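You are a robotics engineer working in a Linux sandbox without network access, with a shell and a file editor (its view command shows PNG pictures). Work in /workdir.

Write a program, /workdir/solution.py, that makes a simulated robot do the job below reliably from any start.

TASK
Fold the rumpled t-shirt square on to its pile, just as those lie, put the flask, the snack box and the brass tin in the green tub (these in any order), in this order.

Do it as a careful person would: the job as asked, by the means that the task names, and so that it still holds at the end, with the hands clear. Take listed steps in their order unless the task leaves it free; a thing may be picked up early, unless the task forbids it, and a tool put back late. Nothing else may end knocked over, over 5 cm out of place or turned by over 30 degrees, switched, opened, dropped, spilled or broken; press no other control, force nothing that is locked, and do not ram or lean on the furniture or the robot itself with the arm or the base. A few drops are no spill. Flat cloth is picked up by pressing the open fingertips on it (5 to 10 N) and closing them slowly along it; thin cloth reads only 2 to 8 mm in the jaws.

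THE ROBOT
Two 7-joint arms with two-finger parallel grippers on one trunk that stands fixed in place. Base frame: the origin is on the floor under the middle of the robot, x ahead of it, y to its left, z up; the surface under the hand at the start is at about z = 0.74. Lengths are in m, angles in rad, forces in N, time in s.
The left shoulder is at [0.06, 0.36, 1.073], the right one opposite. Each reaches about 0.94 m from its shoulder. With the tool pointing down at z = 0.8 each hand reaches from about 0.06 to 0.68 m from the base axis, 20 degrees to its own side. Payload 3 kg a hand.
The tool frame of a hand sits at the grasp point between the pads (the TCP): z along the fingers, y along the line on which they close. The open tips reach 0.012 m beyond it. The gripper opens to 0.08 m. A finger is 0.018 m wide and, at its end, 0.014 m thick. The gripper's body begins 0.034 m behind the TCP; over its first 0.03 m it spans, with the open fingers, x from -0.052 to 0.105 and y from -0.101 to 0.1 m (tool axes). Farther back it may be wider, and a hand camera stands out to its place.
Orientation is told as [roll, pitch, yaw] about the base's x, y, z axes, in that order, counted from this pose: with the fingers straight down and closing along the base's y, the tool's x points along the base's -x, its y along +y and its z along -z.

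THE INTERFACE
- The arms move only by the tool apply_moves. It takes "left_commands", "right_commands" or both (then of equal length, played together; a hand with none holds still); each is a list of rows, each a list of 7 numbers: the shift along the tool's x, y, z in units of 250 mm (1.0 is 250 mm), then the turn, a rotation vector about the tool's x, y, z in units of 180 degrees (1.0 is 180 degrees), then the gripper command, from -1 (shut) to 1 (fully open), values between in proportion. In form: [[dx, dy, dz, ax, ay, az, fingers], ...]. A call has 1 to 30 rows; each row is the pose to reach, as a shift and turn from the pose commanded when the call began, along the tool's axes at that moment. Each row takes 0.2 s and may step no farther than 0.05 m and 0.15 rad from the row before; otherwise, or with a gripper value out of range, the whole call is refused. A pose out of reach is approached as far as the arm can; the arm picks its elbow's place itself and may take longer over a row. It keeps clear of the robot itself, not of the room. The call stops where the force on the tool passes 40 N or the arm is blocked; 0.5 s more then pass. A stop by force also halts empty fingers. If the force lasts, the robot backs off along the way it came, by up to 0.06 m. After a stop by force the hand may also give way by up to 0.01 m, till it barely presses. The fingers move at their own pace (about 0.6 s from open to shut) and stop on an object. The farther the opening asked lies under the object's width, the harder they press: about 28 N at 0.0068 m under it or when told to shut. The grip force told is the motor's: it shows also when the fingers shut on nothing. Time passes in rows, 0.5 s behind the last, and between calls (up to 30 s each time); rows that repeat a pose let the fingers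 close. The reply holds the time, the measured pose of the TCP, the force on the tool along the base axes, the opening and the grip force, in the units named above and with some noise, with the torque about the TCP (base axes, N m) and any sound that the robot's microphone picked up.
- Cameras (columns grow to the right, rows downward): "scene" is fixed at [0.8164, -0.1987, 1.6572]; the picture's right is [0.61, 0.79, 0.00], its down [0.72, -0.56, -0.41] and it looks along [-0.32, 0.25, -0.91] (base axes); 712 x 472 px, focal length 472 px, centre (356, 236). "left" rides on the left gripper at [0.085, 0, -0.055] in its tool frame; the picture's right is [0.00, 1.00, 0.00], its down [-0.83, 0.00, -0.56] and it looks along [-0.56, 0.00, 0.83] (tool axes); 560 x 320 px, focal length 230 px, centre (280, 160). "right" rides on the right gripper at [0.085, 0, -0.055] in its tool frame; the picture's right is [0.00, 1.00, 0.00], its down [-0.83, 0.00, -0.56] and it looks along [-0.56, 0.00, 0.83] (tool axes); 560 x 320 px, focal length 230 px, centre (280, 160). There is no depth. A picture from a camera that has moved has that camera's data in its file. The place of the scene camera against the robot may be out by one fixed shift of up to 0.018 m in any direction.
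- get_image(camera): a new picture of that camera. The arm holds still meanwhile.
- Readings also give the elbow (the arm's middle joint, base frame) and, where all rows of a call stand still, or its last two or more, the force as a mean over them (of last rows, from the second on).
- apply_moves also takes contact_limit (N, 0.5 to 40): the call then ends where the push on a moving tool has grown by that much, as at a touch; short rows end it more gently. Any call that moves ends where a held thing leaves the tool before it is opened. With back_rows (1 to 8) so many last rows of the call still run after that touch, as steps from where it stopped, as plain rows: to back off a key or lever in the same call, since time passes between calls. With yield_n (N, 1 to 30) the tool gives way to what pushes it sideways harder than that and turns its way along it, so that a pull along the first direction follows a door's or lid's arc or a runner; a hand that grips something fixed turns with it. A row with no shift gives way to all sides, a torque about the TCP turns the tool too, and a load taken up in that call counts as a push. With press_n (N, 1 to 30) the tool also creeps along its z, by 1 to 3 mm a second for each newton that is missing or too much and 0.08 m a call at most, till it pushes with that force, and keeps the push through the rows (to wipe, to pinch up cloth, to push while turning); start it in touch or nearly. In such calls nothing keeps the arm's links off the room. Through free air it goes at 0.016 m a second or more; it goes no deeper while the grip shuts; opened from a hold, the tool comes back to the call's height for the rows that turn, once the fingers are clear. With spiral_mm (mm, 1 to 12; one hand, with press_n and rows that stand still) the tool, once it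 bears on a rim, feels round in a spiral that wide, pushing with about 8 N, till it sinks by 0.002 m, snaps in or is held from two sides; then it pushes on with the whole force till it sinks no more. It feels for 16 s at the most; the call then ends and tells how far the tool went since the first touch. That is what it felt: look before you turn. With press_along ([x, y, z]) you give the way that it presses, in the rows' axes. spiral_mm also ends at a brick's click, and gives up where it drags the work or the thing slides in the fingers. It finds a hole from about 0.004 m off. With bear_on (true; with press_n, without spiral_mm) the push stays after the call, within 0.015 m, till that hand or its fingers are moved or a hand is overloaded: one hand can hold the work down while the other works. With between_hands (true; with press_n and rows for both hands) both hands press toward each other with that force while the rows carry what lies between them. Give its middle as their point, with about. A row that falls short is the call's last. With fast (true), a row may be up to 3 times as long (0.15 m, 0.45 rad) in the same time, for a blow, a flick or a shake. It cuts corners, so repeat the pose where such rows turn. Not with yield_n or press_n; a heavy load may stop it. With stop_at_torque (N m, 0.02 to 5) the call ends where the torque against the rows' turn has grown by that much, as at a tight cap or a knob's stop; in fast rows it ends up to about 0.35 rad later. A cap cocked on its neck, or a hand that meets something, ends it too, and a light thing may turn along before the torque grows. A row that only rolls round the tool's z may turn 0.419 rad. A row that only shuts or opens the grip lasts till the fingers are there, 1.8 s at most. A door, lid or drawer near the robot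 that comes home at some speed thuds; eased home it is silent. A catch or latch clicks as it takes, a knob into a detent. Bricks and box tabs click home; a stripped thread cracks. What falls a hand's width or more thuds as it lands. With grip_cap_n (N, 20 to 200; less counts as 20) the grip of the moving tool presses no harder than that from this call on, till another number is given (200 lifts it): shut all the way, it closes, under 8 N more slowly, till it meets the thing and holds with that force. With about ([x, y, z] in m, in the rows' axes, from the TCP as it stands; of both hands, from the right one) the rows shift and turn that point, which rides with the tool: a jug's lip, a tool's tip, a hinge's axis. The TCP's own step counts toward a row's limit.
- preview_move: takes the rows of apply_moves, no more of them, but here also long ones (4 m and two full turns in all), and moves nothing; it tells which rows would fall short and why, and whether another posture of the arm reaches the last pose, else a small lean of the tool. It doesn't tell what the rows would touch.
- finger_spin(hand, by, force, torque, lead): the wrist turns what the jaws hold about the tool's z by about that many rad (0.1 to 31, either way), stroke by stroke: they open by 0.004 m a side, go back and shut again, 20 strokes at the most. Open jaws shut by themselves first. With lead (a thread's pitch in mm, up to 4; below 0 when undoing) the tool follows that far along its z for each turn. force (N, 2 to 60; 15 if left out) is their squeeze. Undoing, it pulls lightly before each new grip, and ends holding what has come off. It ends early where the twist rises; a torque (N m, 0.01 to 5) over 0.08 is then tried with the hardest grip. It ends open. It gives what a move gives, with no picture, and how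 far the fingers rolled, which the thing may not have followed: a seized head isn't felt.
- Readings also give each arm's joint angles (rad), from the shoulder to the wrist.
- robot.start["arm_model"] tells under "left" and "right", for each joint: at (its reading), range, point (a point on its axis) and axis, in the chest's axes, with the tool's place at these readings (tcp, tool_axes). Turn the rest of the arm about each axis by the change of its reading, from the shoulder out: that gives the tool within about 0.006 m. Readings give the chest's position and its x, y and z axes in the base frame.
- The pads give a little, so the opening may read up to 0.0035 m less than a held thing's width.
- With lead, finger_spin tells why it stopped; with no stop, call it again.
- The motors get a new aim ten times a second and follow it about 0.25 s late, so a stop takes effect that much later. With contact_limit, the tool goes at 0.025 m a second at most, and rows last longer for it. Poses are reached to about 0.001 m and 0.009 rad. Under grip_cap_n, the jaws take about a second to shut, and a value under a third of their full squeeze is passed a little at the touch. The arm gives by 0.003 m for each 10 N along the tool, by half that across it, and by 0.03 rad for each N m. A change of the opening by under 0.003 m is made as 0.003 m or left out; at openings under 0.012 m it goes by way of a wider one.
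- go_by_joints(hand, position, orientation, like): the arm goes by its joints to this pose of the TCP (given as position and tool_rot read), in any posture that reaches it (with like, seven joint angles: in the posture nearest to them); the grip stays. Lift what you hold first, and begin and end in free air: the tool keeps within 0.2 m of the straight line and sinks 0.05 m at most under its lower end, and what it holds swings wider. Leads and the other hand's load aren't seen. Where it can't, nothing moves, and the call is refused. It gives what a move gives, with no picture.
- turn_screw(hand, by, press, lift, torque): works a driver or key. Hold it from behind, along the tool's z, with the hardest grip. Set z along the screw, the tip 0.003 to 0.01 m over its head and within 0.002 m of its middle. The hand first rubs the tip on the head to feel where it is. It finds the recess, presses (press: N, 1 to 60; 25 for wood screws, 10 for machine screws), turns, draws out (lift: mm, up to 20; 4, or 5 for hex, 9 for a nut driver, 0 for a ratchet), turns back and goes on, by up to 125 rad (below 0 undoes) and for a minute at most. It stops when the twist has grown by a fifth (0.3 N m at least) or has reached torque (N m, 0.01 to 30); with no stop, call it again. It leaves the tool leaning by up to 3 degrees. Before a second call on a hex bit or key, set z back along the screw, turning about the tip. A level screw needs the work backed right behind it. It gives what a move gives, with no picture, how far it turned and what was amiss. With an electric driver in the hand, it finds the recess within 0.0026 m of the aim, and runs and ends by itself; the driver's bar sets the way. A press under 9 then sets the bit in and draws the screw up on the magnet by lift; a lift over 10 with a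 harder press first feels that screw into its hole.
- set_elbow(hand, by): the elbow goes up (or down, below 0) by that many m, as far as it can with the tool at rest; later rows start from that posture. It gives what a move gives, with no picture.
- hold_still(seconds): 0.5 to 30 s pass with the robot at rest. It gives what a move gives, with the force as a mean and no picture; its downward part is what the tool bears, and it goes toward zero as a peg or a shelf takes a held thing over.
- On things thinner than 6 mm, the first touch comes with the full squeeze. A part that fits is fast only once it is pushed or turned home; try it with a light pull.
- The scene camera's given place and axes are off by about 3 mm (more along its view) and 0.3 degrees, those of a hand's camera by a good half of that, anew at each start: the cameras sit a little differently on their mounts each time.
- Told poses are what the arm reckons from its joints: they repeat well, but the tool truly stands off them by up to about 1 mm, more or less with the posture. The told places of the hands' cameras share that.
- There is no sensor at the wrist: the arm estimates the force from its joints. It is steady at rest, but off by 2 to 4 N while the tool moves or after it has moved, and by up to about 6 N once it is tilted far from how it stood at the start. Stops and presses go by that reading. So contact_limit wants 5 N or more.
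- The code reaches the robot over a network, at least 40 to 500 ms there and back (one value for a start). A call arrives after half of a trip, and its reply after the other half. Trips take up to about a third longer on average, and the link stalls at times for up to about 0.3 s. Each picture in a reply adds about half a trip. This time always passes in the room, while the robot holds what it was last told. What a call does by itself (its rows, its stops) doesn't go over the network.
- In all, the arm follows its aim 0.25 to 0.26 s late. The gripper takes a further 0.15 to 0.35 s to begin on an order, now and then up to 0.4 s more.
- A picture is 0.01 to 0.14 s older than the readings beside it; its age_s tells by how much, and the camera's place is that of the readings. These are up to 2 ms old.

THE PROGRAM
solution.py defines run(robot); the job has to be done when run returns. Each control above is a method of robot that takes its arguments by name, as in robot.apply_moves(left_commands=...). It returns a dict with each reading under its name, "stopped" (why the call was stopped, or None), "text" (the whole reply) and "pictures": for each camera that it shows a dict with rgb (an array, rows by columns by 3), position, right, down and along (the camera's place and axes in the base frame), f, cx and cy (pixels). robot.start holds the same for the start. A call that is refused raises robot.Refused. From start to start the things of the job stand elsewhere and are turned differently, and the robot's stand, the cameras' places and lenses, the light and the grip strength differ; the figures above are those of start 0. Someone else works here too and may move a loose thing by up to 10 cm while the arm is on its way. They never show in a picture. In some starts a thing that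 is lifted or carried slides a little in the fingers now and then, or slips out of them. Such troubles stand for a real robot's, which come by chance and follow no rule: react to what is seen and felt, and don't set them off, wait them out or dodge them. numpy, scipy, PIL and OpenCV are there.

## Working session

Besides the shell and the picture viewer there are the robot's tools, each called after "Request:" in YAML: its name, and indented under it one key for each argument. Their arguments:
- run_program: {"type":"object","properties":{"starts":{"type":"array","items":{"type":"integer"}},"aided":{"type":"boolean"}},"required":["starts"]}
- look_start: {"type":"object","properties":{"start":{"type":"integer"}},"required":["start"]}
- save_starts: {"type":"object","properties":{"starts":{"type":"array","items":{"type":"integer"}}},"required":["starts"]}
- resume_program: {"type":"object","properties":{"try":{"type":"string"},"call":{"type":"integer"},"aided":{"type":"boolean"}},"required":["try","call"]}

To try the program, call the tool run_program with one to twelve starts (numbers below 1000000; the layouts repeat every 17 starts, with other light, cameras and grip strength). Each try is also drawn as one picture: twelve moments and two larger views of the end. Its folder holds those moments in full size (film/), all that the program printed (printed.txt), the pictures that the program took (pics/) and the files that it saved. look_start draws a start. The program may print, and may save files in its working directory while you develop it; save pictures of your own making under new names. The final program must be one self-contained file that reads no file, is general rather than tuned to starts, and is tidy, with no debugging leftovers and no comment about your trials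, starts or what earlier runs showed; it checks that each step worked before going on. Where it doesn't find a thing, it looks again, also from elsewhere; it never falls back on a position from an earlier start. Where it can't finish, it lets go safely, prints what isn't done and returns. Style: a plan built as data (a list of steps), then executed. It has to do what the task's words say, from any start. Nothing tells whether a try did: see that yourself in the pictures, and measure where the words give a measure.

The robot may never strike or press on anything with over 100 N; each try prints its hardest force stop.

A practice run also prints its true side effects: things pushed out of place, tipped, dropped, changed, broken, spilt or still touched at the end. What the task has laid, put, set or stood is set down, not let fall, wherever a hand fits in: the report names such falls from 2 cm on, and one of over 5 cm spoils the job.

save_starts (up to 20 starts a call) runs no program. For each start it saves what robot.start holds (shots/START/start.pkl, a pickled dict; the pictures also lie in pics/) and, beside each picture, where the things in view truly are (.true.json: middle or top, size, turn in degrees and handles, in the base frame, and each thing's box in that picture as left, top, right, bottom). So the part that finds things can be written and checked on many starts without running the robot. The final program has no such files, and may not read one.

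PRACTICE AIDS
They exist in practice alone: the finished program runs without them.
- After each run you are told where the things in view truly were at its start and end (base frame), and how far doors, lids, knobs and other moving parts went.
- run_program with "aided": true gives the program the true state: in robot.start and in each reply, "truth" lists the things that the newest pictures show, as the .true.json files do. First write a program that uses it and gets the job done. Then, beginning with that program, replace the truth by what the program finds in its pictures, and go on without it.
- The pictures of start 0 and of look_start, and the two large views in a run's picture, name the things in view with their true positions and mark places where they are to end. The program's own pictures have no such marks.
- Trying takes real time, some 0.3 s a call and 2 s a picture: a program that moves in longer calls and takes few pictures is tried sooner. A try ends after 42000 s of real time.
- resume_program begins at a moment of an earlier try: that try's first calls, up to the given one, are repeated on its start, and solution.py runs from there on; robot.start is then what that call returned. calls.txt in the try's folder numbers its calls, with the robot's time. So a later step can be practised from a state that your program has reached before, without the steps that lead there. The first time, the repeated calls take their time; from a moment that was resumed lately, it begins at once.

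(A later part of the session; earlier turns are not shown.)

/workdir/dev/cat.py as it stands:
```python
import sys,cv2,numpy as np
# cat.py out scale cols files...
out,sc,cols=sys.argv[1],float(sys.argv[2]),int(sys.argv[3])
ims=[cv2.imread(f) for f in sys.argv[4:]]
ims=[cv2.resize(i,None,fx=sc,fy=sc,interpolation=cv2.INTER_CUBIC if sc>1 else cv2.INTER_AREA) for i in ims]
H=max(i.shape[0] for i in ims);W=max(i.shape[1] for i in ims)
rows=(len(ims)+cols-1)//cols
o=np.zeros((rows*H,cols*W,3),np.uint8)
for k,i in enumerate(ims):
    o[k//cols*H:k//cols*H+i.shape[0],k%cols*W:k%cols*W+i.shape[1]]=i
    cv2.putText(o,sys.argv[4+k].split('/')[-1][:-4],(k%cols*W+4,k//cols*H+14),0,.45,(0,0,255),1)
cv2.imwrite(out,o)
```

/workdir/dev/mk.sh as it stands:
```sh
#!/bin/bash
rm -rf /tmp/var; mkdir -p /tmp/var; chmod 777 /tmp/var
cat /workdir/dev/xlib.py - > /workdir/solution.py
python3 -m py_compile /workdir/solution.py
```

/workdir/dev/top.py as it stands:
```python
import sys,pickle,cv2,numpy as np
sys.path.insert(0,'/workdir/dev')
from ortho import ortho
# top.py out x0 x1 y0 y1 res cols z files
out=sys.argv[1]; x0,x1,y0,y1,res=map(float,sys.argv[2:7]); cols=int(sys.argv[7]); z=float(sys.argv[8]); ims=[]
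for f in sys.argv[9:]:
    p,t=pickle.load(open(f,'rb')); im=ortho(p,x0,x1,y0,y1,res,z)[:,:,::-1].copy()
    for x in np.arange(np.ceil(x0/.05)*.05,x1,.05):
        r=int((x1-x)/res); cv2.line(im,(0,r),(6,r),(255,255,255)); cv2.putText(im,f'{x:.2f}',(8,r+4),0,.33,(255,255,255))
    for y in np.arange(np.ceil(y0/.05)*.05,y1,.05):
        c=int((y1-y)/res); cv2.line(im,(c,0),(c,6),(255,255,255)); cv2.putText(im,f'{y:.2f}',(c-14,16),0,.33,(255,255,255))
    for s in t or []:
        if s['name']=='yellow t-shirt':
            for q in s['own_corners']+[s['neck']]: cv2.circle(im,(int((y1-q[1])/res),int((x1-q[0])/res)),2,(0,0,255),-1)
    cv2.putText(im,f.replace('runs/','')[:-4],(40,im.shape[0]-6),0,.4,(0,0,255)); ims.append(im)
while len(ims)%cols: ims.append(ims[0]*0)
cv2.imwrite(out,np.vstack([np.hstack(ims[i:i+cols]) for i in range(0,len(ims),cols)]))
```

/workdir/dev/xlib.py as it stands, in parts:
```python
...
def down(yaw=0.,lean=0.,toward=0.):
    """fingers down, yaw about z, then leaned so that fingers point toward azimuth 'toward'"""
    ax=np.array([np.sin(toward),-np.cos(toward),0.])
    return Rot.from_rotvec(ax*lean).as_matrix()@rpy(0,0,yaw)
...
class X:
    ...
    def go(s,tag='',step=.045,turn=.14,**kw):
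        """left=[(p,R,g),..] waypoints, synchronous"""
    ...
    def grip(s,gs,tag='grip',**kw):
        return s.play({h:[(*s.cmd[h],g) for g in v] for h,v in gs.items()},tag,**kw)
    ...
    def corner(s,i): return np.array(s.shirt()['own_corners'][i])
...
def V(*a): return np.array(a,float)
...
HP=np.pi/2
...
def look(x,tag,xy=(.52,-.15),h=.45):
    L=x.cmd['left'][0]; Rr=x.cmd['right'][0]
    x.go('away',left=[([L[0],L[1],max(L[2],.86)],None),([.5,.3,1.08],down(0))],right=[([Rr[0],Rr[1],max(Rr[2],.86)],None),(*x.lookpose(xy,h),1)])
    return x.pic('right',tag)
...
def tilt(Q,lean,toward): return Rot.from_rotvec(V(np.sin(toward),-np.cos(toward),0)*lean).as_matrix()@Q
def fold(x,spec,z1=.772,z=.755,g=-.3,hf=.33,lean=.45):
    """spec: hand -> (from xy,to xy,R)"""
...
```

```bash
cd /workdir; d=$(ls -d runs/009*); grep -v '^    ' $d/log.txt | grep -v 'prep\|clear\|away\|off' | cut -c1-200; tail -3 $d/log.txt; python3 dev/top.py view/b.png .28 .78 -.32 .13 .0011 2 .75 $d/p0[12]*.pkl;  python3 dev/top.py view/c.png .28 .78 -.75 -.3 .0011 1 .79 $d/p04*.pkl; python3 dev/cat.py view/d.png 1.1 2 $d/p03*.png $d/p05*.png; python3 -c "
import cv2,numpy as np
b,c,d=[cv2.imread(f'view/{k}.png') for k in 'bcd']; t=np.hstack([b,c]); W=max(t.shape[1],d.shape[1]); f=lambda i:np.pad(i,((0,0),(0,W-i.shape[1]),(0,0))); cv2.imwrite('view/a.jpg',np.vstack([f(t),f(d)]))"
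```

```text
[over] t=93.7 real=24  | l [ 0.355 -0.245  0.757] F=[-0.4, 0.6, 6.8] w=0.0279 g=0.0 | r [ 0.626 -0.307  0.755] F=[-0.1, -0.4, 4.3] w=0.0282 g=0.0
[grip] t=99.3 real=113  | l [ 0.355 -0.244  0.756] F=[0.6, 1.2, 5.5] w=0.002 g=38.2 | r [ 0.626 -0.307  0.755] F=[-0.3, -0.7, 4.1] w=0.0037 g=4.8
[fold] t=101.5 real=152  | l [ 0.355 -0.148  0.771] F=[1.9, -0.2, 0.3] w=0.0017 g=38.1 | r [ 0.626 -0.087  0.773] F=[-1.5, 0.9, 1.2] w=0.0024 g=38.2
[open] t=107.3 real=243  | l [ 0.355 -0.149  0.77 ] F=[2.4, 0.1, -0.6] w=0.0156 g=0.1 | r [ 0.626 -0.087  0.773] F=[-1.5, 0.9, 1.3] w=0.0167 g=0.2
  SHORT left [-0.044 -0.106 -0.049] ['left hand out of reach, approached as far as the arm can: row 2 (row 2: the arm would meet the other arm; short by 0.012 m and 0.035 rad)']
  SHORT left [-0.224 -0.176 -0.049] ['left hand out of reach, approached as far as the arm can: row 1 (row 1: the arm would meet the other arm; short by 0.041 m and 0.052 rad)']
  SHORT right [ 0.022  0.132 -0.06 ] ['left hand out of reach, approached as far as the arm can: row 1 (row 1: the arm would meet the other arm; short by 0.041 m and 0.052 rad)']
[over] t=116.1 real=290 stopped in row 3 (right hand): the force on the tool passed its limit at 54 N (the reading | l [ 0.404 -0.032  0.865] F=[0.5, -1.1, -1.4] w=0.0279 g=0.1 | r [ 0.426 -0.17   0.9
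[grip] t=117.4 real=293  | l [ 0.403 -0.03   0.865] F=[-0.4, 0.8, -1.8] w=0.0 g=29.4 | r [ 0.426 -0.17   0.909] F=[-1.0, 0.2, 0.7] w=0.0 g=26.0
[fold] t=118.4 real=296 stopped in row 2 (right hand): the force on the tool passed its limit at 53 N (the reading | l [ 0.414 -0.019  0.855] F=[-0.1, -1.3, -1.5] w=0.0 g=29.6 | r [ 0.432 -0.158  0.89
[open] t=119.6 real=298  | l [ 0.415 -0.017  0.855] F=[0.0, 0.3, -0.9] w=0.016 g=0.1 | r [ 0.432 -0.157  0.896] F=[-1.2, -0.1, 0.8] w=0.016 g=0.0
pic right f2
[over] t=131.4 real=339  | l [ 0.337 -0.03   0.76 ] F=[0.8, 0.3, 2.5] w=0.0279 g=0.3 | r [ 0.339 -0.182  0.759] F=[-1.2, -1.0, 6.9] w=0.0282 g=0.0
[grip] t=137.2 real=458  | l [ 0.337 -0.031  0.76 ] F=[1.0, -0.6, 2.7] w=0.0031 g=37.5 | r [ 0.34  -0.182  0.758] F=[-1.0, -1.4, 6.7] w=0.0041 g=11.3
  SHORT left [-0.     0.006 -0.004] ['stops so far: 3, the hardest at 54 N']
[fold] t=140.6 real=526  | l [ 0.645 -0.024  0.781] F=[0.9, 0.4, -1.4] w=0.0031 g=37.7 | r [ 0.645 -0.177  0.785] F=[-0.1, 0.7, 1.0] w=0.0037 g=9.8
[open] t=141.9 real=547  | l [ 0.645 -0.026  0.78 ] F=[0.8, 0.3, -1.2] w=0.016 g=0.1 | r [ 0.645 -0.177  0.785] F=[-0.2, 0.6, 1.0] w=0.016 g=0.0
pic right f3
[over] t=153.7 real=636  | l [0.601 0.248 1.   ] F=[2.3, 0.8, -1.8] w=0.016 g=0.1 | r [ 0.503 -0.105  0.758] F=[-1.4, 0.1, 5.0] w=0.05 g=0.1
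[grip] t=155.7 real=683  | l [0.601 0.248 1.   ] F=[2.3, 0.7, -1.7] w=0.016 g=0.0 | r [ 0.503 -0.105  0.757] F=[-0.9, 0.1, 4.2] w=0.0037 g=38.3
[lift] t=159.1 real=752  | l [0.601 0.248 1.   ] F=[2.6, -0.8, -2.8] w=0.016 g=0.0 | r [ 0.69  -0.101  1.041] F=[-1.0, 0.1, -0.5] w=0.0037 g=38.5
[carry] t=165.8 real=873  | l [ 0.749 -0.102  0.98 ] F=[2.1, -1.0, -2.5] w=0.016 g=0.0 | r [ 0.61  -0.552  1.042] F=[-0.5, 0.5, 0.4] w=0.0037 g=38.1
pic left hang
[lay] t=169.2 real=970 stopped in row 9 (right hand): the force on the tool passed its limit at 54 N (the reading | l [ 0.749 -0.102  0.98 ] F=[3.4, 0.6, -3.2] w=0.016 g=0.0 | r [ 0.394 -0.557  0.802]
[open] t=170.7 real=1014  | l [ 0.749 -0.102  0.98 ] F=[2.8, 0.1, -3.0] w=0.016 g=0.1 | r [ 0.394 -0.557  0.802] F=[-0.3, -0.5, 2.5] w=0.0275 g=0.0
pic right pile
pic left pile
     [[0.522, -0.536, 0.783], [0.549, -0.626, 0.783], [0.617, -0.594, 0.779], [0.52, -0.575, 0.788]] [0.553, -0.551, 0.789] 0.837 0.25
pic right pile
pic left pile
```

View /workdir/view/a.jpg

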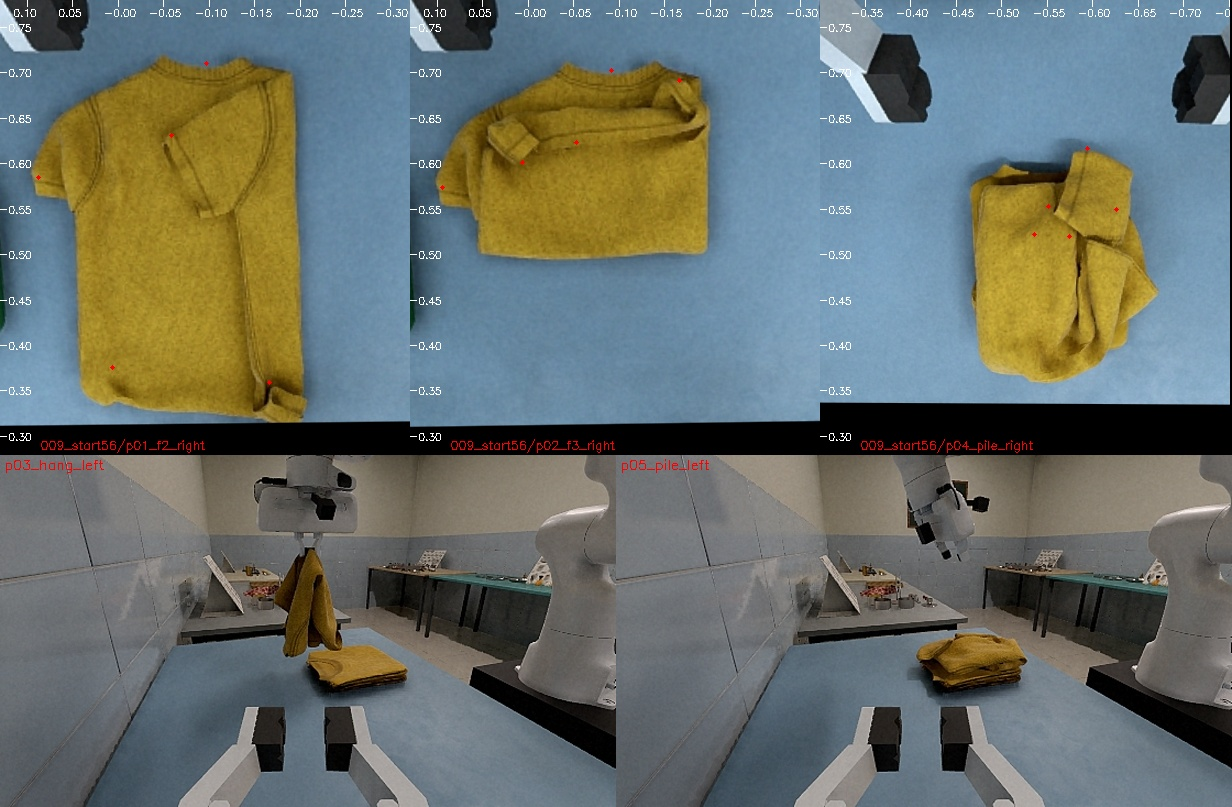

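```bash
cd /workdir
dev/mk.sh <<'E'
LH=([.5,.3,1.0],down(0)); RH=([.5,-.45,1.0],down(0))
def run(robot):
    x=X(robot)
    x.go('prep',right=([.625,-.31,.92],down(0)))
    fold(x,{'right':((.625,-.308),(.625,-.092),down(0))})
    x.go('prep',right=[([.6,-.2,.95],down(0)),RH],left=[LH,([.61,.1,.92],down(0))])
    fold(x,{'left':((.61,.078),(.61,-.118),down(0))},z1=.776)
    x.go('prep',left=([.5,.1,.95],down(0)))
    fold(x,{'left':((.365,.036),(.36,-.07),down(0))})
    x.go('prep',left=([.42,-.1,.92],down(0)))
    c=x.corner(0)
    fold(x,{'left':((c[0]+.006,c[1]+.016),(.33,-.148),down(0))})
    look(x,'f2')
    x.go('prep',left=([.36,.05,.92],down(-HP,.15,-HP)),right=([.36,-.22,.92],down(HP,.15,HP)))
    fold(x,{'left':((.345,-.034),(.64,-.030),down(-HP,.15,-HP)),'right':((.34,-.178),(.645,-.182),down(HP,.15,HP))},z=.757,z1=.785)
    look(x,'f3')
    e=.497
    S={'left':(-.030,down(-HP,.15,-HP)),'right':(-.180,down(HP,.15,HP))}
    x.go('prep',left=([e,.05,.92],S['left'][1]),right=([e,-.25,.92],S['right'][1]))
    x.go('over',**{h:[([e+.008,y,.84],Q,0.)]+[([e+.008,y,z],) for z in(.80,.775,.766,.761,.757)] for h,(y,Q) in S.items()})
    x.grip({h:[-1] for h in S})
    L=.21
    x.go('lift',**{h:[(V(e+.008+L*(1-np.cos(a)),y,.757+L*np.sin(a)),) for a in np.linspace(0,1.4,6)[1:]]+[(V(e+.18,y,.985),),(V(.36,y-.08,.985),)] for h,(y,Q) in S.items()})
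    x.go('lay',**{h:[(V(.36+.24*np.sin(a),y-.08,.772+.205*np.cos(a)),tilt(Q,.4*a/HP,np.pi)) for a in np.linspace(0,HP,9)[1:]] for h,(y,Q) in S.items()})
    x.grip({h:[-.5] for h in S},'open')
    x.go('off',**{h:[(x.cmd[h][0]+[.012,0,.004],),(x.cmd[h][0]+[.03,0,.02],),(x.cmd[h][0]+[.04,0,.08],)] for h in S})
    look(x,'up')
E
```

```text
(no output)
```

Request:
resume_program:
  try: "007_start56"
  call: 38
  aided: true

```text
start 56: the program ran to its end; ended at 192 s after 43 calls; force stops 0; side effects: none; picture: runs/010_start56/film.png
truly, at the start (base frame, m): yellow t-shirt middle [0.497, -0.245, 0.766], its own corners (two of the hem, then the upper outer ends) [[0.515, -0.251, 0.741], [0.479, -0.194, 0.741], [0.456, -0.159, 0.745], [0.565, -0.317, 0.741]], the middle of its top edge [0.493, -0.13, 0.741], 24% lying open; flask middle [0.333, 0.144, 0.807], turned 19.0 degrees; school basket top [0.487, 0.232, 0.745], turned 4.0 degrees; snack box middle [0.389, -0.044, 0.758], turned -123.0 degrees; brass tin middle [0.733, -0.047, 0.762], turned -88.0 degrees; green tub middle [0.487, 0.232, 0.765], turned 4.0 degrees; folded yellow t-shirt middle [0.491, -0.555, 0.771], turned -89.0 degrees; folded yellow t-shirt middle [0.49, -0.563, 0.75], turned -91.0 degrees
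truly, at the end (base frame, m): yellow t-shirt middle [0.565, -0.175, 0.754], its own corners (two of the hem, then the upper outer ends) [[0.499, -0.276, 0.753], [0.521, -0.054, 0.748], [0.583, -0.178, 0.745], [0.512, -0.144, 0.756]], the middle of its top edge [0.443, -0.183, 0.742], 32% lying open; flask middle [0.621, 0.45, 0.807], turned 13.0 degrees; school basket top [0.487, 0.232, 0.745], turned 4.0 degrees; snack box middle [0.679, 0.3, 0.758], turned -90.0 degrees; brass tin middle [0.779, 0.383, 0.762], turned -87.0 degrees; green tub middle [0.487, 0.232, 0.765], turned 4.0 degrees
```

```bash
cd /workdir; d=$(ls -d runs/010*); grep  'grip\|SHORT\|stopped' $d/log.txt | cut -c1-200; grep -B1 '^pic' $d/log.txt; tail -1 $d/calls.txt; python3 dev/top.py view/a.jpg .28 .78 -.36 .13 .001 3 .75 $d/p0*.pkl
```

```text
[grip] t=97.4 real=91  | l [0.5   0.301 1.08 ] F=[0.2, 0.1, -0.2] w=0.0279 g=0.1 | r [ 0.626 -0.307  0.755] F=[-0.3, -0.6, 3.4] w=0.0031 g=11.2
[grip] t=110.5 real=227  | l [0.61  0.081 0.755] F=[0.3, -0.1, 2.6] w=0.0024 g=25.3 | r [ 0.5   -0.448  0.999] F=[-0.5, 0.0, 0.4] w=0.016 g=0.0
  SHORT left [-0.002  0.028 -0.071] ['left hand out of reach, approached as far as the arm can: row 2 (row 2: the arm is stretched; short by 0.023 m and 0.0 rad)']
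[grip] t=124.0 real=367  | l [0.366 0.034 0.758] F=[0.1, -0.7, 6.6] w=0.0 g=27.5 | r [ 0.5   -0.448  0.999] F=[-0.7, -0.6, 0.0] w=0.016 g=0.0
[grip] t=138.9 real=527  | l [ 0.34  -0.238  0.756] F=[-0.6, 0.4, 3.6] w=0.002 g=19.4 | r [ 0.5   -0.448  0.999] F=[-0.8, -0.6, 0.4] w=0.016 g=0.0
[grip] t=157.4 real=721  | l [ 0.346 -0.034  0.758] F=[-0.1, 0.4, 2.6] w=0.0037 g=37.8 | r [ 0.341 -0.176  0.759] F=[-1.8, -0.1, 10.8] w=0.0034 g=38.4
[grip] t=173.4 real=914  | l [ 0.507 -0.03   0.762] F=[1.4, 2.0, 10.5] w=0.0044 g=37.7 | r [ 0.507 -0.178  0.76 ] F=[0.7, -0.5, 10.5] w=0.0037 g=38.5
     [[0.317, -0.162, 0.765], [0.378, 0.019, 0.742], [0.568, -0.112, 0.766], [0.627, -0.061, 0.754]] [0.708, -0.097, 0.742] 0.777 0.52
pic right f2
--
     [[0.673, -0.161, 0.773], [0.596, 0.033, 0.768], [0.567, -0.112, 0.759], [0.624, -0.059, 0.752]] [0.704, -0.096, 0.742] 0.791 0.29
pic right f3
--
     [[0.499, -0.276, 0.753], [0.521, -0.054, 0.748], [0.583, -0.178, 0.745], [0.512, -0.144, 0.756]] [0.443, -0.183, 0.742] 0.788 0.32
pic right up
81 191.4 s get_image
```

View /workdir/view/a.jpg

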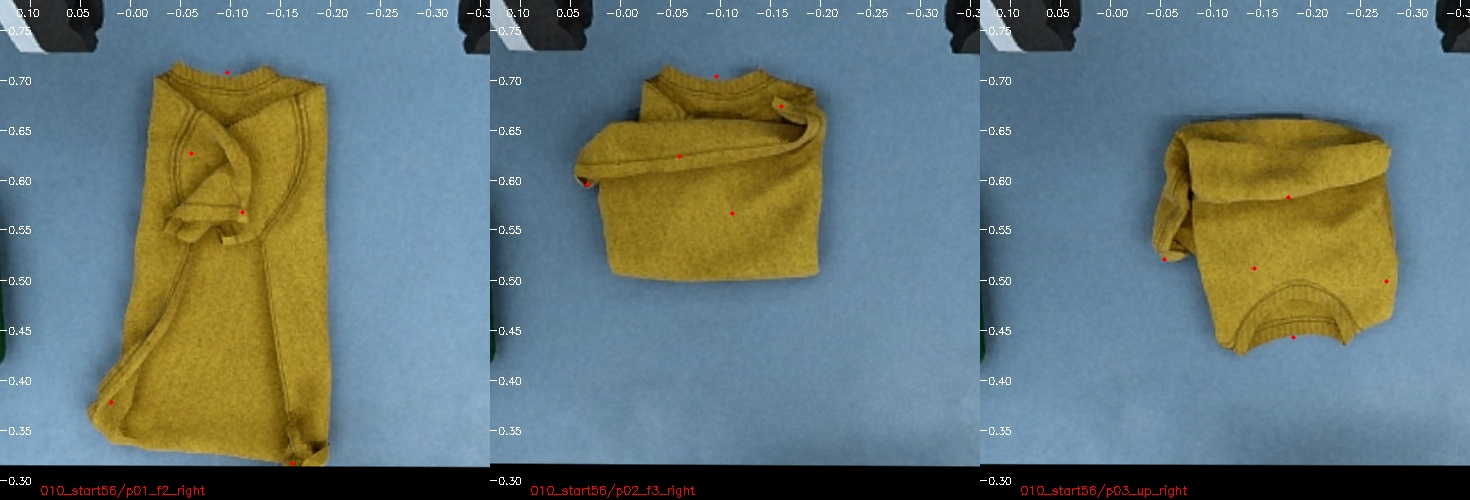

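```bash
cd /workdir; ls; ls dev runs 2>/dev/null; cat dev/xlib.py
```

```text
__pycache__
dev
pics
runs
shots
solution.py
start0
view
dev:
cat.py
mk.sh
ortho.py
sheet.py
top.py
tr.py
xlib.py

runs:
002_start1
003_start1
004_start0
004_start5
004_start6
005_start22
005_start39
005_start5
005_start56
005_start73
005_start90
006_start22
006_start39
006_start5
007_start22
007_start39
007_start5
007_start56
008_start56
009_start56
010_start56
import time, pickle, json
import numpy as np, cv2
from scipy.spatial.transform import Rotation as Rot, Slerp
R0=np.diag([-1.,1.,-1.])
def rpy(r,p,y): return Rot.from_euler('xyz',[r,p,y]).as_matrix()@R0
def frame(z,x):
    z=np.array(z,float); z/=np.linalg.norm(z); x=np.array(x,float); x=x-z*(x@z); x/=np.linalg.norm(x)
    return np.stack([x,np.cross(z,x),z],1)
def down(yaw=0.,lean=0.,toward=0.):
    """fingers down, yaw about z, then leaned so that fingers point toward azimuth 'toward'"""
    ax=np.array([np.sin(toward),-np.cos(toward),0.])
    return Rot.from_rotvec(ax*lean).as_matrix()@rpy(0,0,yaw)
def camdown(yaw=0.): return down(yaw,-0.597,yaw)
class X:
    verbose=False
    def __init__(s,robot):
        s.r=robot; s.last=robot.start; s.cmd={}; s.g={}; s.n=0
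        for h in('left','right'):
            s.cmd[h]=s.pose(h); w=s.last[h+'_width']; s.g[h]=-1. if w<0.015 else min(1.,w/.04-1)
        s.t0=time.time()
    def log(s,*a):
        with open('log.txt','a') as f: print(*a,file=f)
    def extra(s): return [l for l in s.last['text'].split('\n') if not l.startswith(('left_','right_','chest','time:')) and 'joints allow' not in l]
    def pose(s,h): return np.array(s.last[h+'_position']),rpy(*s.last[h+'_tool_rot'])
    def say(s,tag):
        l=s.last
        s.log(f"[{tag}] t={l['time']:.1f} real={time.time()-s.t0:.0f} {(l['stopped'] or '')[:90]}",*[f"| {h[0]} {np.round(l[h+'_position'],3)} F={l[h+'_wrist_force']} w={l[h+'_width']} g={l[h+'_finger_force']}" for h in('left','right')])
        if s.verbose: s.log('     q',l['left_joint angles'],l['left_elbow'],l['right_joint angles'],l['right_elbow'],s.extra())
        else:
          for t in l.get('truth') or []:
            if t['name']=='yellow t-shirt': s.log('    ',t['own_corners'],t['neck'],t['top_z'],t['lies_open']); break
    def play(s,paths,tag='',**kw):
        n=max(len(v) for v in paths.values())
        paths={h:list(v)+[v[-1]]*(n-len(v)) for h,v in paths.items()}
        for i in range(0,n,30):
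            args={}
            for h,v in paths.items():
                p0,Q0=s.cmd[h]
                args[h+'_commands']=[[*map(float,Q0.T@(p-p0)/.25),*map(float,Rot.from_matrix(Q0.T@Q).as_rotvec()/np.pi),float(g)] for p,Q,g in v[i:i+30]]
            s.last=s.r.apply_moves(**args,**kw)
            for h,v in paths.items():
                p,Q,g=v[i:i+30][-1]; s.g[h]=g
                pm,Qm=s.pose(h)
                off=np.linalg.norm(pm-p)>.006 or Rot.from_matrix(Qm.T@Q).magnitude()>.04
                if off and not s.last['stopped'] and 'press_n' not in kw: s.log('  SHORT',h,np.round(pm-p,3),s.extra())
                s.cmd[h]=(pm,Qm) if (s.last['stopped'] or off or 'press_n' in kw) else (p,Q)
            if s.last['stopped']: break
        s.say(tag); return s.last
    def go(s,tag='',step=.045,turn=.14,**kw):
        """left=[(p,R,g),..] waypoints, synchronous"""
        w={h:kw.pop(h) for h in('left','right') if h in kw}
        w={h:(v if isinstance(v,list) else [v]) for h,v in w.items()}
        cur={h:(*s.cmd[h],s.g[h]) for h in w}; paths={h:[] for h in w}
        for k in range(max(len(v) for v in w.values())):
            tg={}; n=1
            for h,v in w.items():
                p,Q,g=(tuple(v[min(k,len(v)-1)])+(None,None))[:3]
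                p=cur[h][0] if p is None else np.array(p,float); Q=cur[h][1] if Q is None else Q; g=cur[h][2] if g is None else g
                tg[h]=(p,Q,g)
                n=max(n,int(np.ceil(np.linalg.norm(p-cur[h][0])/step)),int(np.ceil(Rot.from_matrix(cur[h][1].T@Q).magnitude()/turn)))
            for h in w:
                rv=Rot.from_matrix(cur[h][1].T@tg[h][1]).as_rotvec()
                for i in range(1,n+1):
                    a=i/n; paths[h].append((cur[h][0]*(1-a)+a*tg[h][0],cur[h][1]@Rot.from_rotvec(rv*a).as_matrix(),tg[h][2]))
            cur=tg
        return s.play(paths,tag,**kw)
    def grip(s,gs,tag='grip',**kw):
        return s.play({h:[(*s.cmd[h],g) for g in v] for h,v in gs.items()},tag,**kw)
    def pic(s,cam,tag=''):
        r=s.r.get_image(camera=cam); s.last={**s.last,**r}; s.log('pic',cam,tag); s.n+=1; cv2.imwrite(f'p{s.n:02d}_{tag}_{cam}.png',r['pictures'][cam]['rgb'][:,:,::-1]); pickle.dump((r['pictures'][cam],r.get('truth')),open(f'p{s.n:02d}_{tag}_{cam}.pkl','wb')); return r['pictures'][cam]
    def shirt(s):
        for t in s.last['truth']:
            if t['name']=='yellow t-shirt': return t

    def corner(s,i): return np.array(s.shirt()['own_corners'][i])
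    def lookpose(s,xy,h=.45):
        Q=down(0,-.43,0); return (np.array([xy[0],xy[1],.74+h])-Q@[.085,0,-.055],Q)
    def move_thing(s,t,q,z,g,yaw):
        p=np.array(t['centre']); p[2]=z; q=np.array([q[0],q[1],z+.001])
        s.go('thing',left=[([p[0],p[1],.97],down(yaw),1),(p,None)])
        s.grip({'left':[g]})
        s.go('thing',left=[([p[0],p[1],.97],None),([q[0],q[1],.97],down(0)),(q,None)])
        s.grip({'left':[1]})
        s.go('thing',left=([q[0],q[1],1.],None))
def variant():
    import os
    for k in range(100):
        try: os.close(os.open(f'/tmp/var/{k}',os.O_CREAT|os.O_EXCL)); print('VARIANT',k); open(f'VARIANT_{k}','w'); return k
        except FileExistsError: pass
def near(yaw,ref=0.): return (yaw-ref+np.pi/2)%np.pi-np.pi/2+ref
def V(*a): return np.array(a,float)
def clear5(x):
    T={t['name']:t for t in x.r.start['truth']}
    x.move_thing(T['flask'],(.62,.45),.85,-.4,0)
    x.move_thing(T['snack box'],(.68,.30),.76,.1,near(np.radians(T['snack box']['yaw'])+np.pi/2))
    x.move_thing(T['brass tin'],(.78,.38),.765,.1,0)
HP=np.pi/2
SG={'left':1,'right':-1}
def pinch2(x,spec,z=.755,g=0.):
    '''spec: hand -> (xy,R)'''
    x.go('over',**{h:[([*q,.85],Q,g),([*q,.775],None),([*q,z],None)] for h,(q,Q) in spec.items()})
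    x.grip({h:[-1] for h in spec})
def release(x,hs,g=-.3,up=.06):
    x.grip({h:[g] for h in hs},'open')
def look(x,tag,xy=(.52,-.15),h=.45):
    L=x.cmd['left'][0]; Rr=x.cmd['right'][0]
    x.go('away',left=[([L[0],L[1],max(L[2],.86)],None),([.5,.3,1.08],down(0))],right=[([Rr[0],Rr[1],max(Rr[2],.86)],None),(*x.lookpose(xy,h),1)])
    return x.pic('right',tag)
def lay2(x,span,L,x0,x1,yaw,yc=-.15,lean=.25):
    d=np.sign(x1-x0)
    def both(px,z): return {h:[([a,yc+s*span/2,b],down(yaw*-s,lean,-s*HP)) for a,b in zip(px,z)] for h,s in SG.items()}
    x.go('stretch',**both([x0],[.76+L]))
    x.go('lay',**both([x0+d*.03,x1-d*.08,x1],[.70+L,.79,.765]))
    release(x,SG)

def arc(p0,p1,z0,z1,h,n=8):
    p0=np.array(p0,float);p1=np.array(p1,float)
    return [V(*(p0+(p1-p0)*(1-np.cos(a))/2),z0+(z1-z0)*a/np.pi+h*np.sin(a)) for a in np.linspace(0,np.pi,n+1)[1:]]

def tilt(Q,lean,toward): return Rot.from_rotvec(V(np.sin(toward),-np.cos(toward),0)*lean).as_matrix()@Q
def fold(x,spec,z1=.772,z=.755,g=-.3,hf=.33,lean=.45):
    """spec: hand -> (from xy,to xy,R)"""
    x.go('over',**{h:[([*a,.84],Q,g),([*a,.80],),([*a,.775],),([*a,.764],),([*a,.759],),([*a,z],)] for h,(a,b,Q) in spec.items()})
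    x.grip({h:[-1] for h in spec})
    w={};o={}
    for h,(a,b,Q) in spec.items():
        d=np.subtract(b,a); L=np.linalg.norm(d); d=d/L; az=np.arctan2(-d[1],-d[0])
        w[h]=[(p,tilt(Q,lean*(i+1)/8,az)) for i,p in enumerate(arc(a,b,.757,z1,hf*L))]
        o[h]=[(V(*(b+.012*d),z1+.004),),(V(*(b+.03*d),z1+.02),),(V(*(b+.04*d),.85),)]
    x.go('fold',**w)
    x.grip({h:[-.6] for h in spec},'open')
    x.go('off',**o)
```

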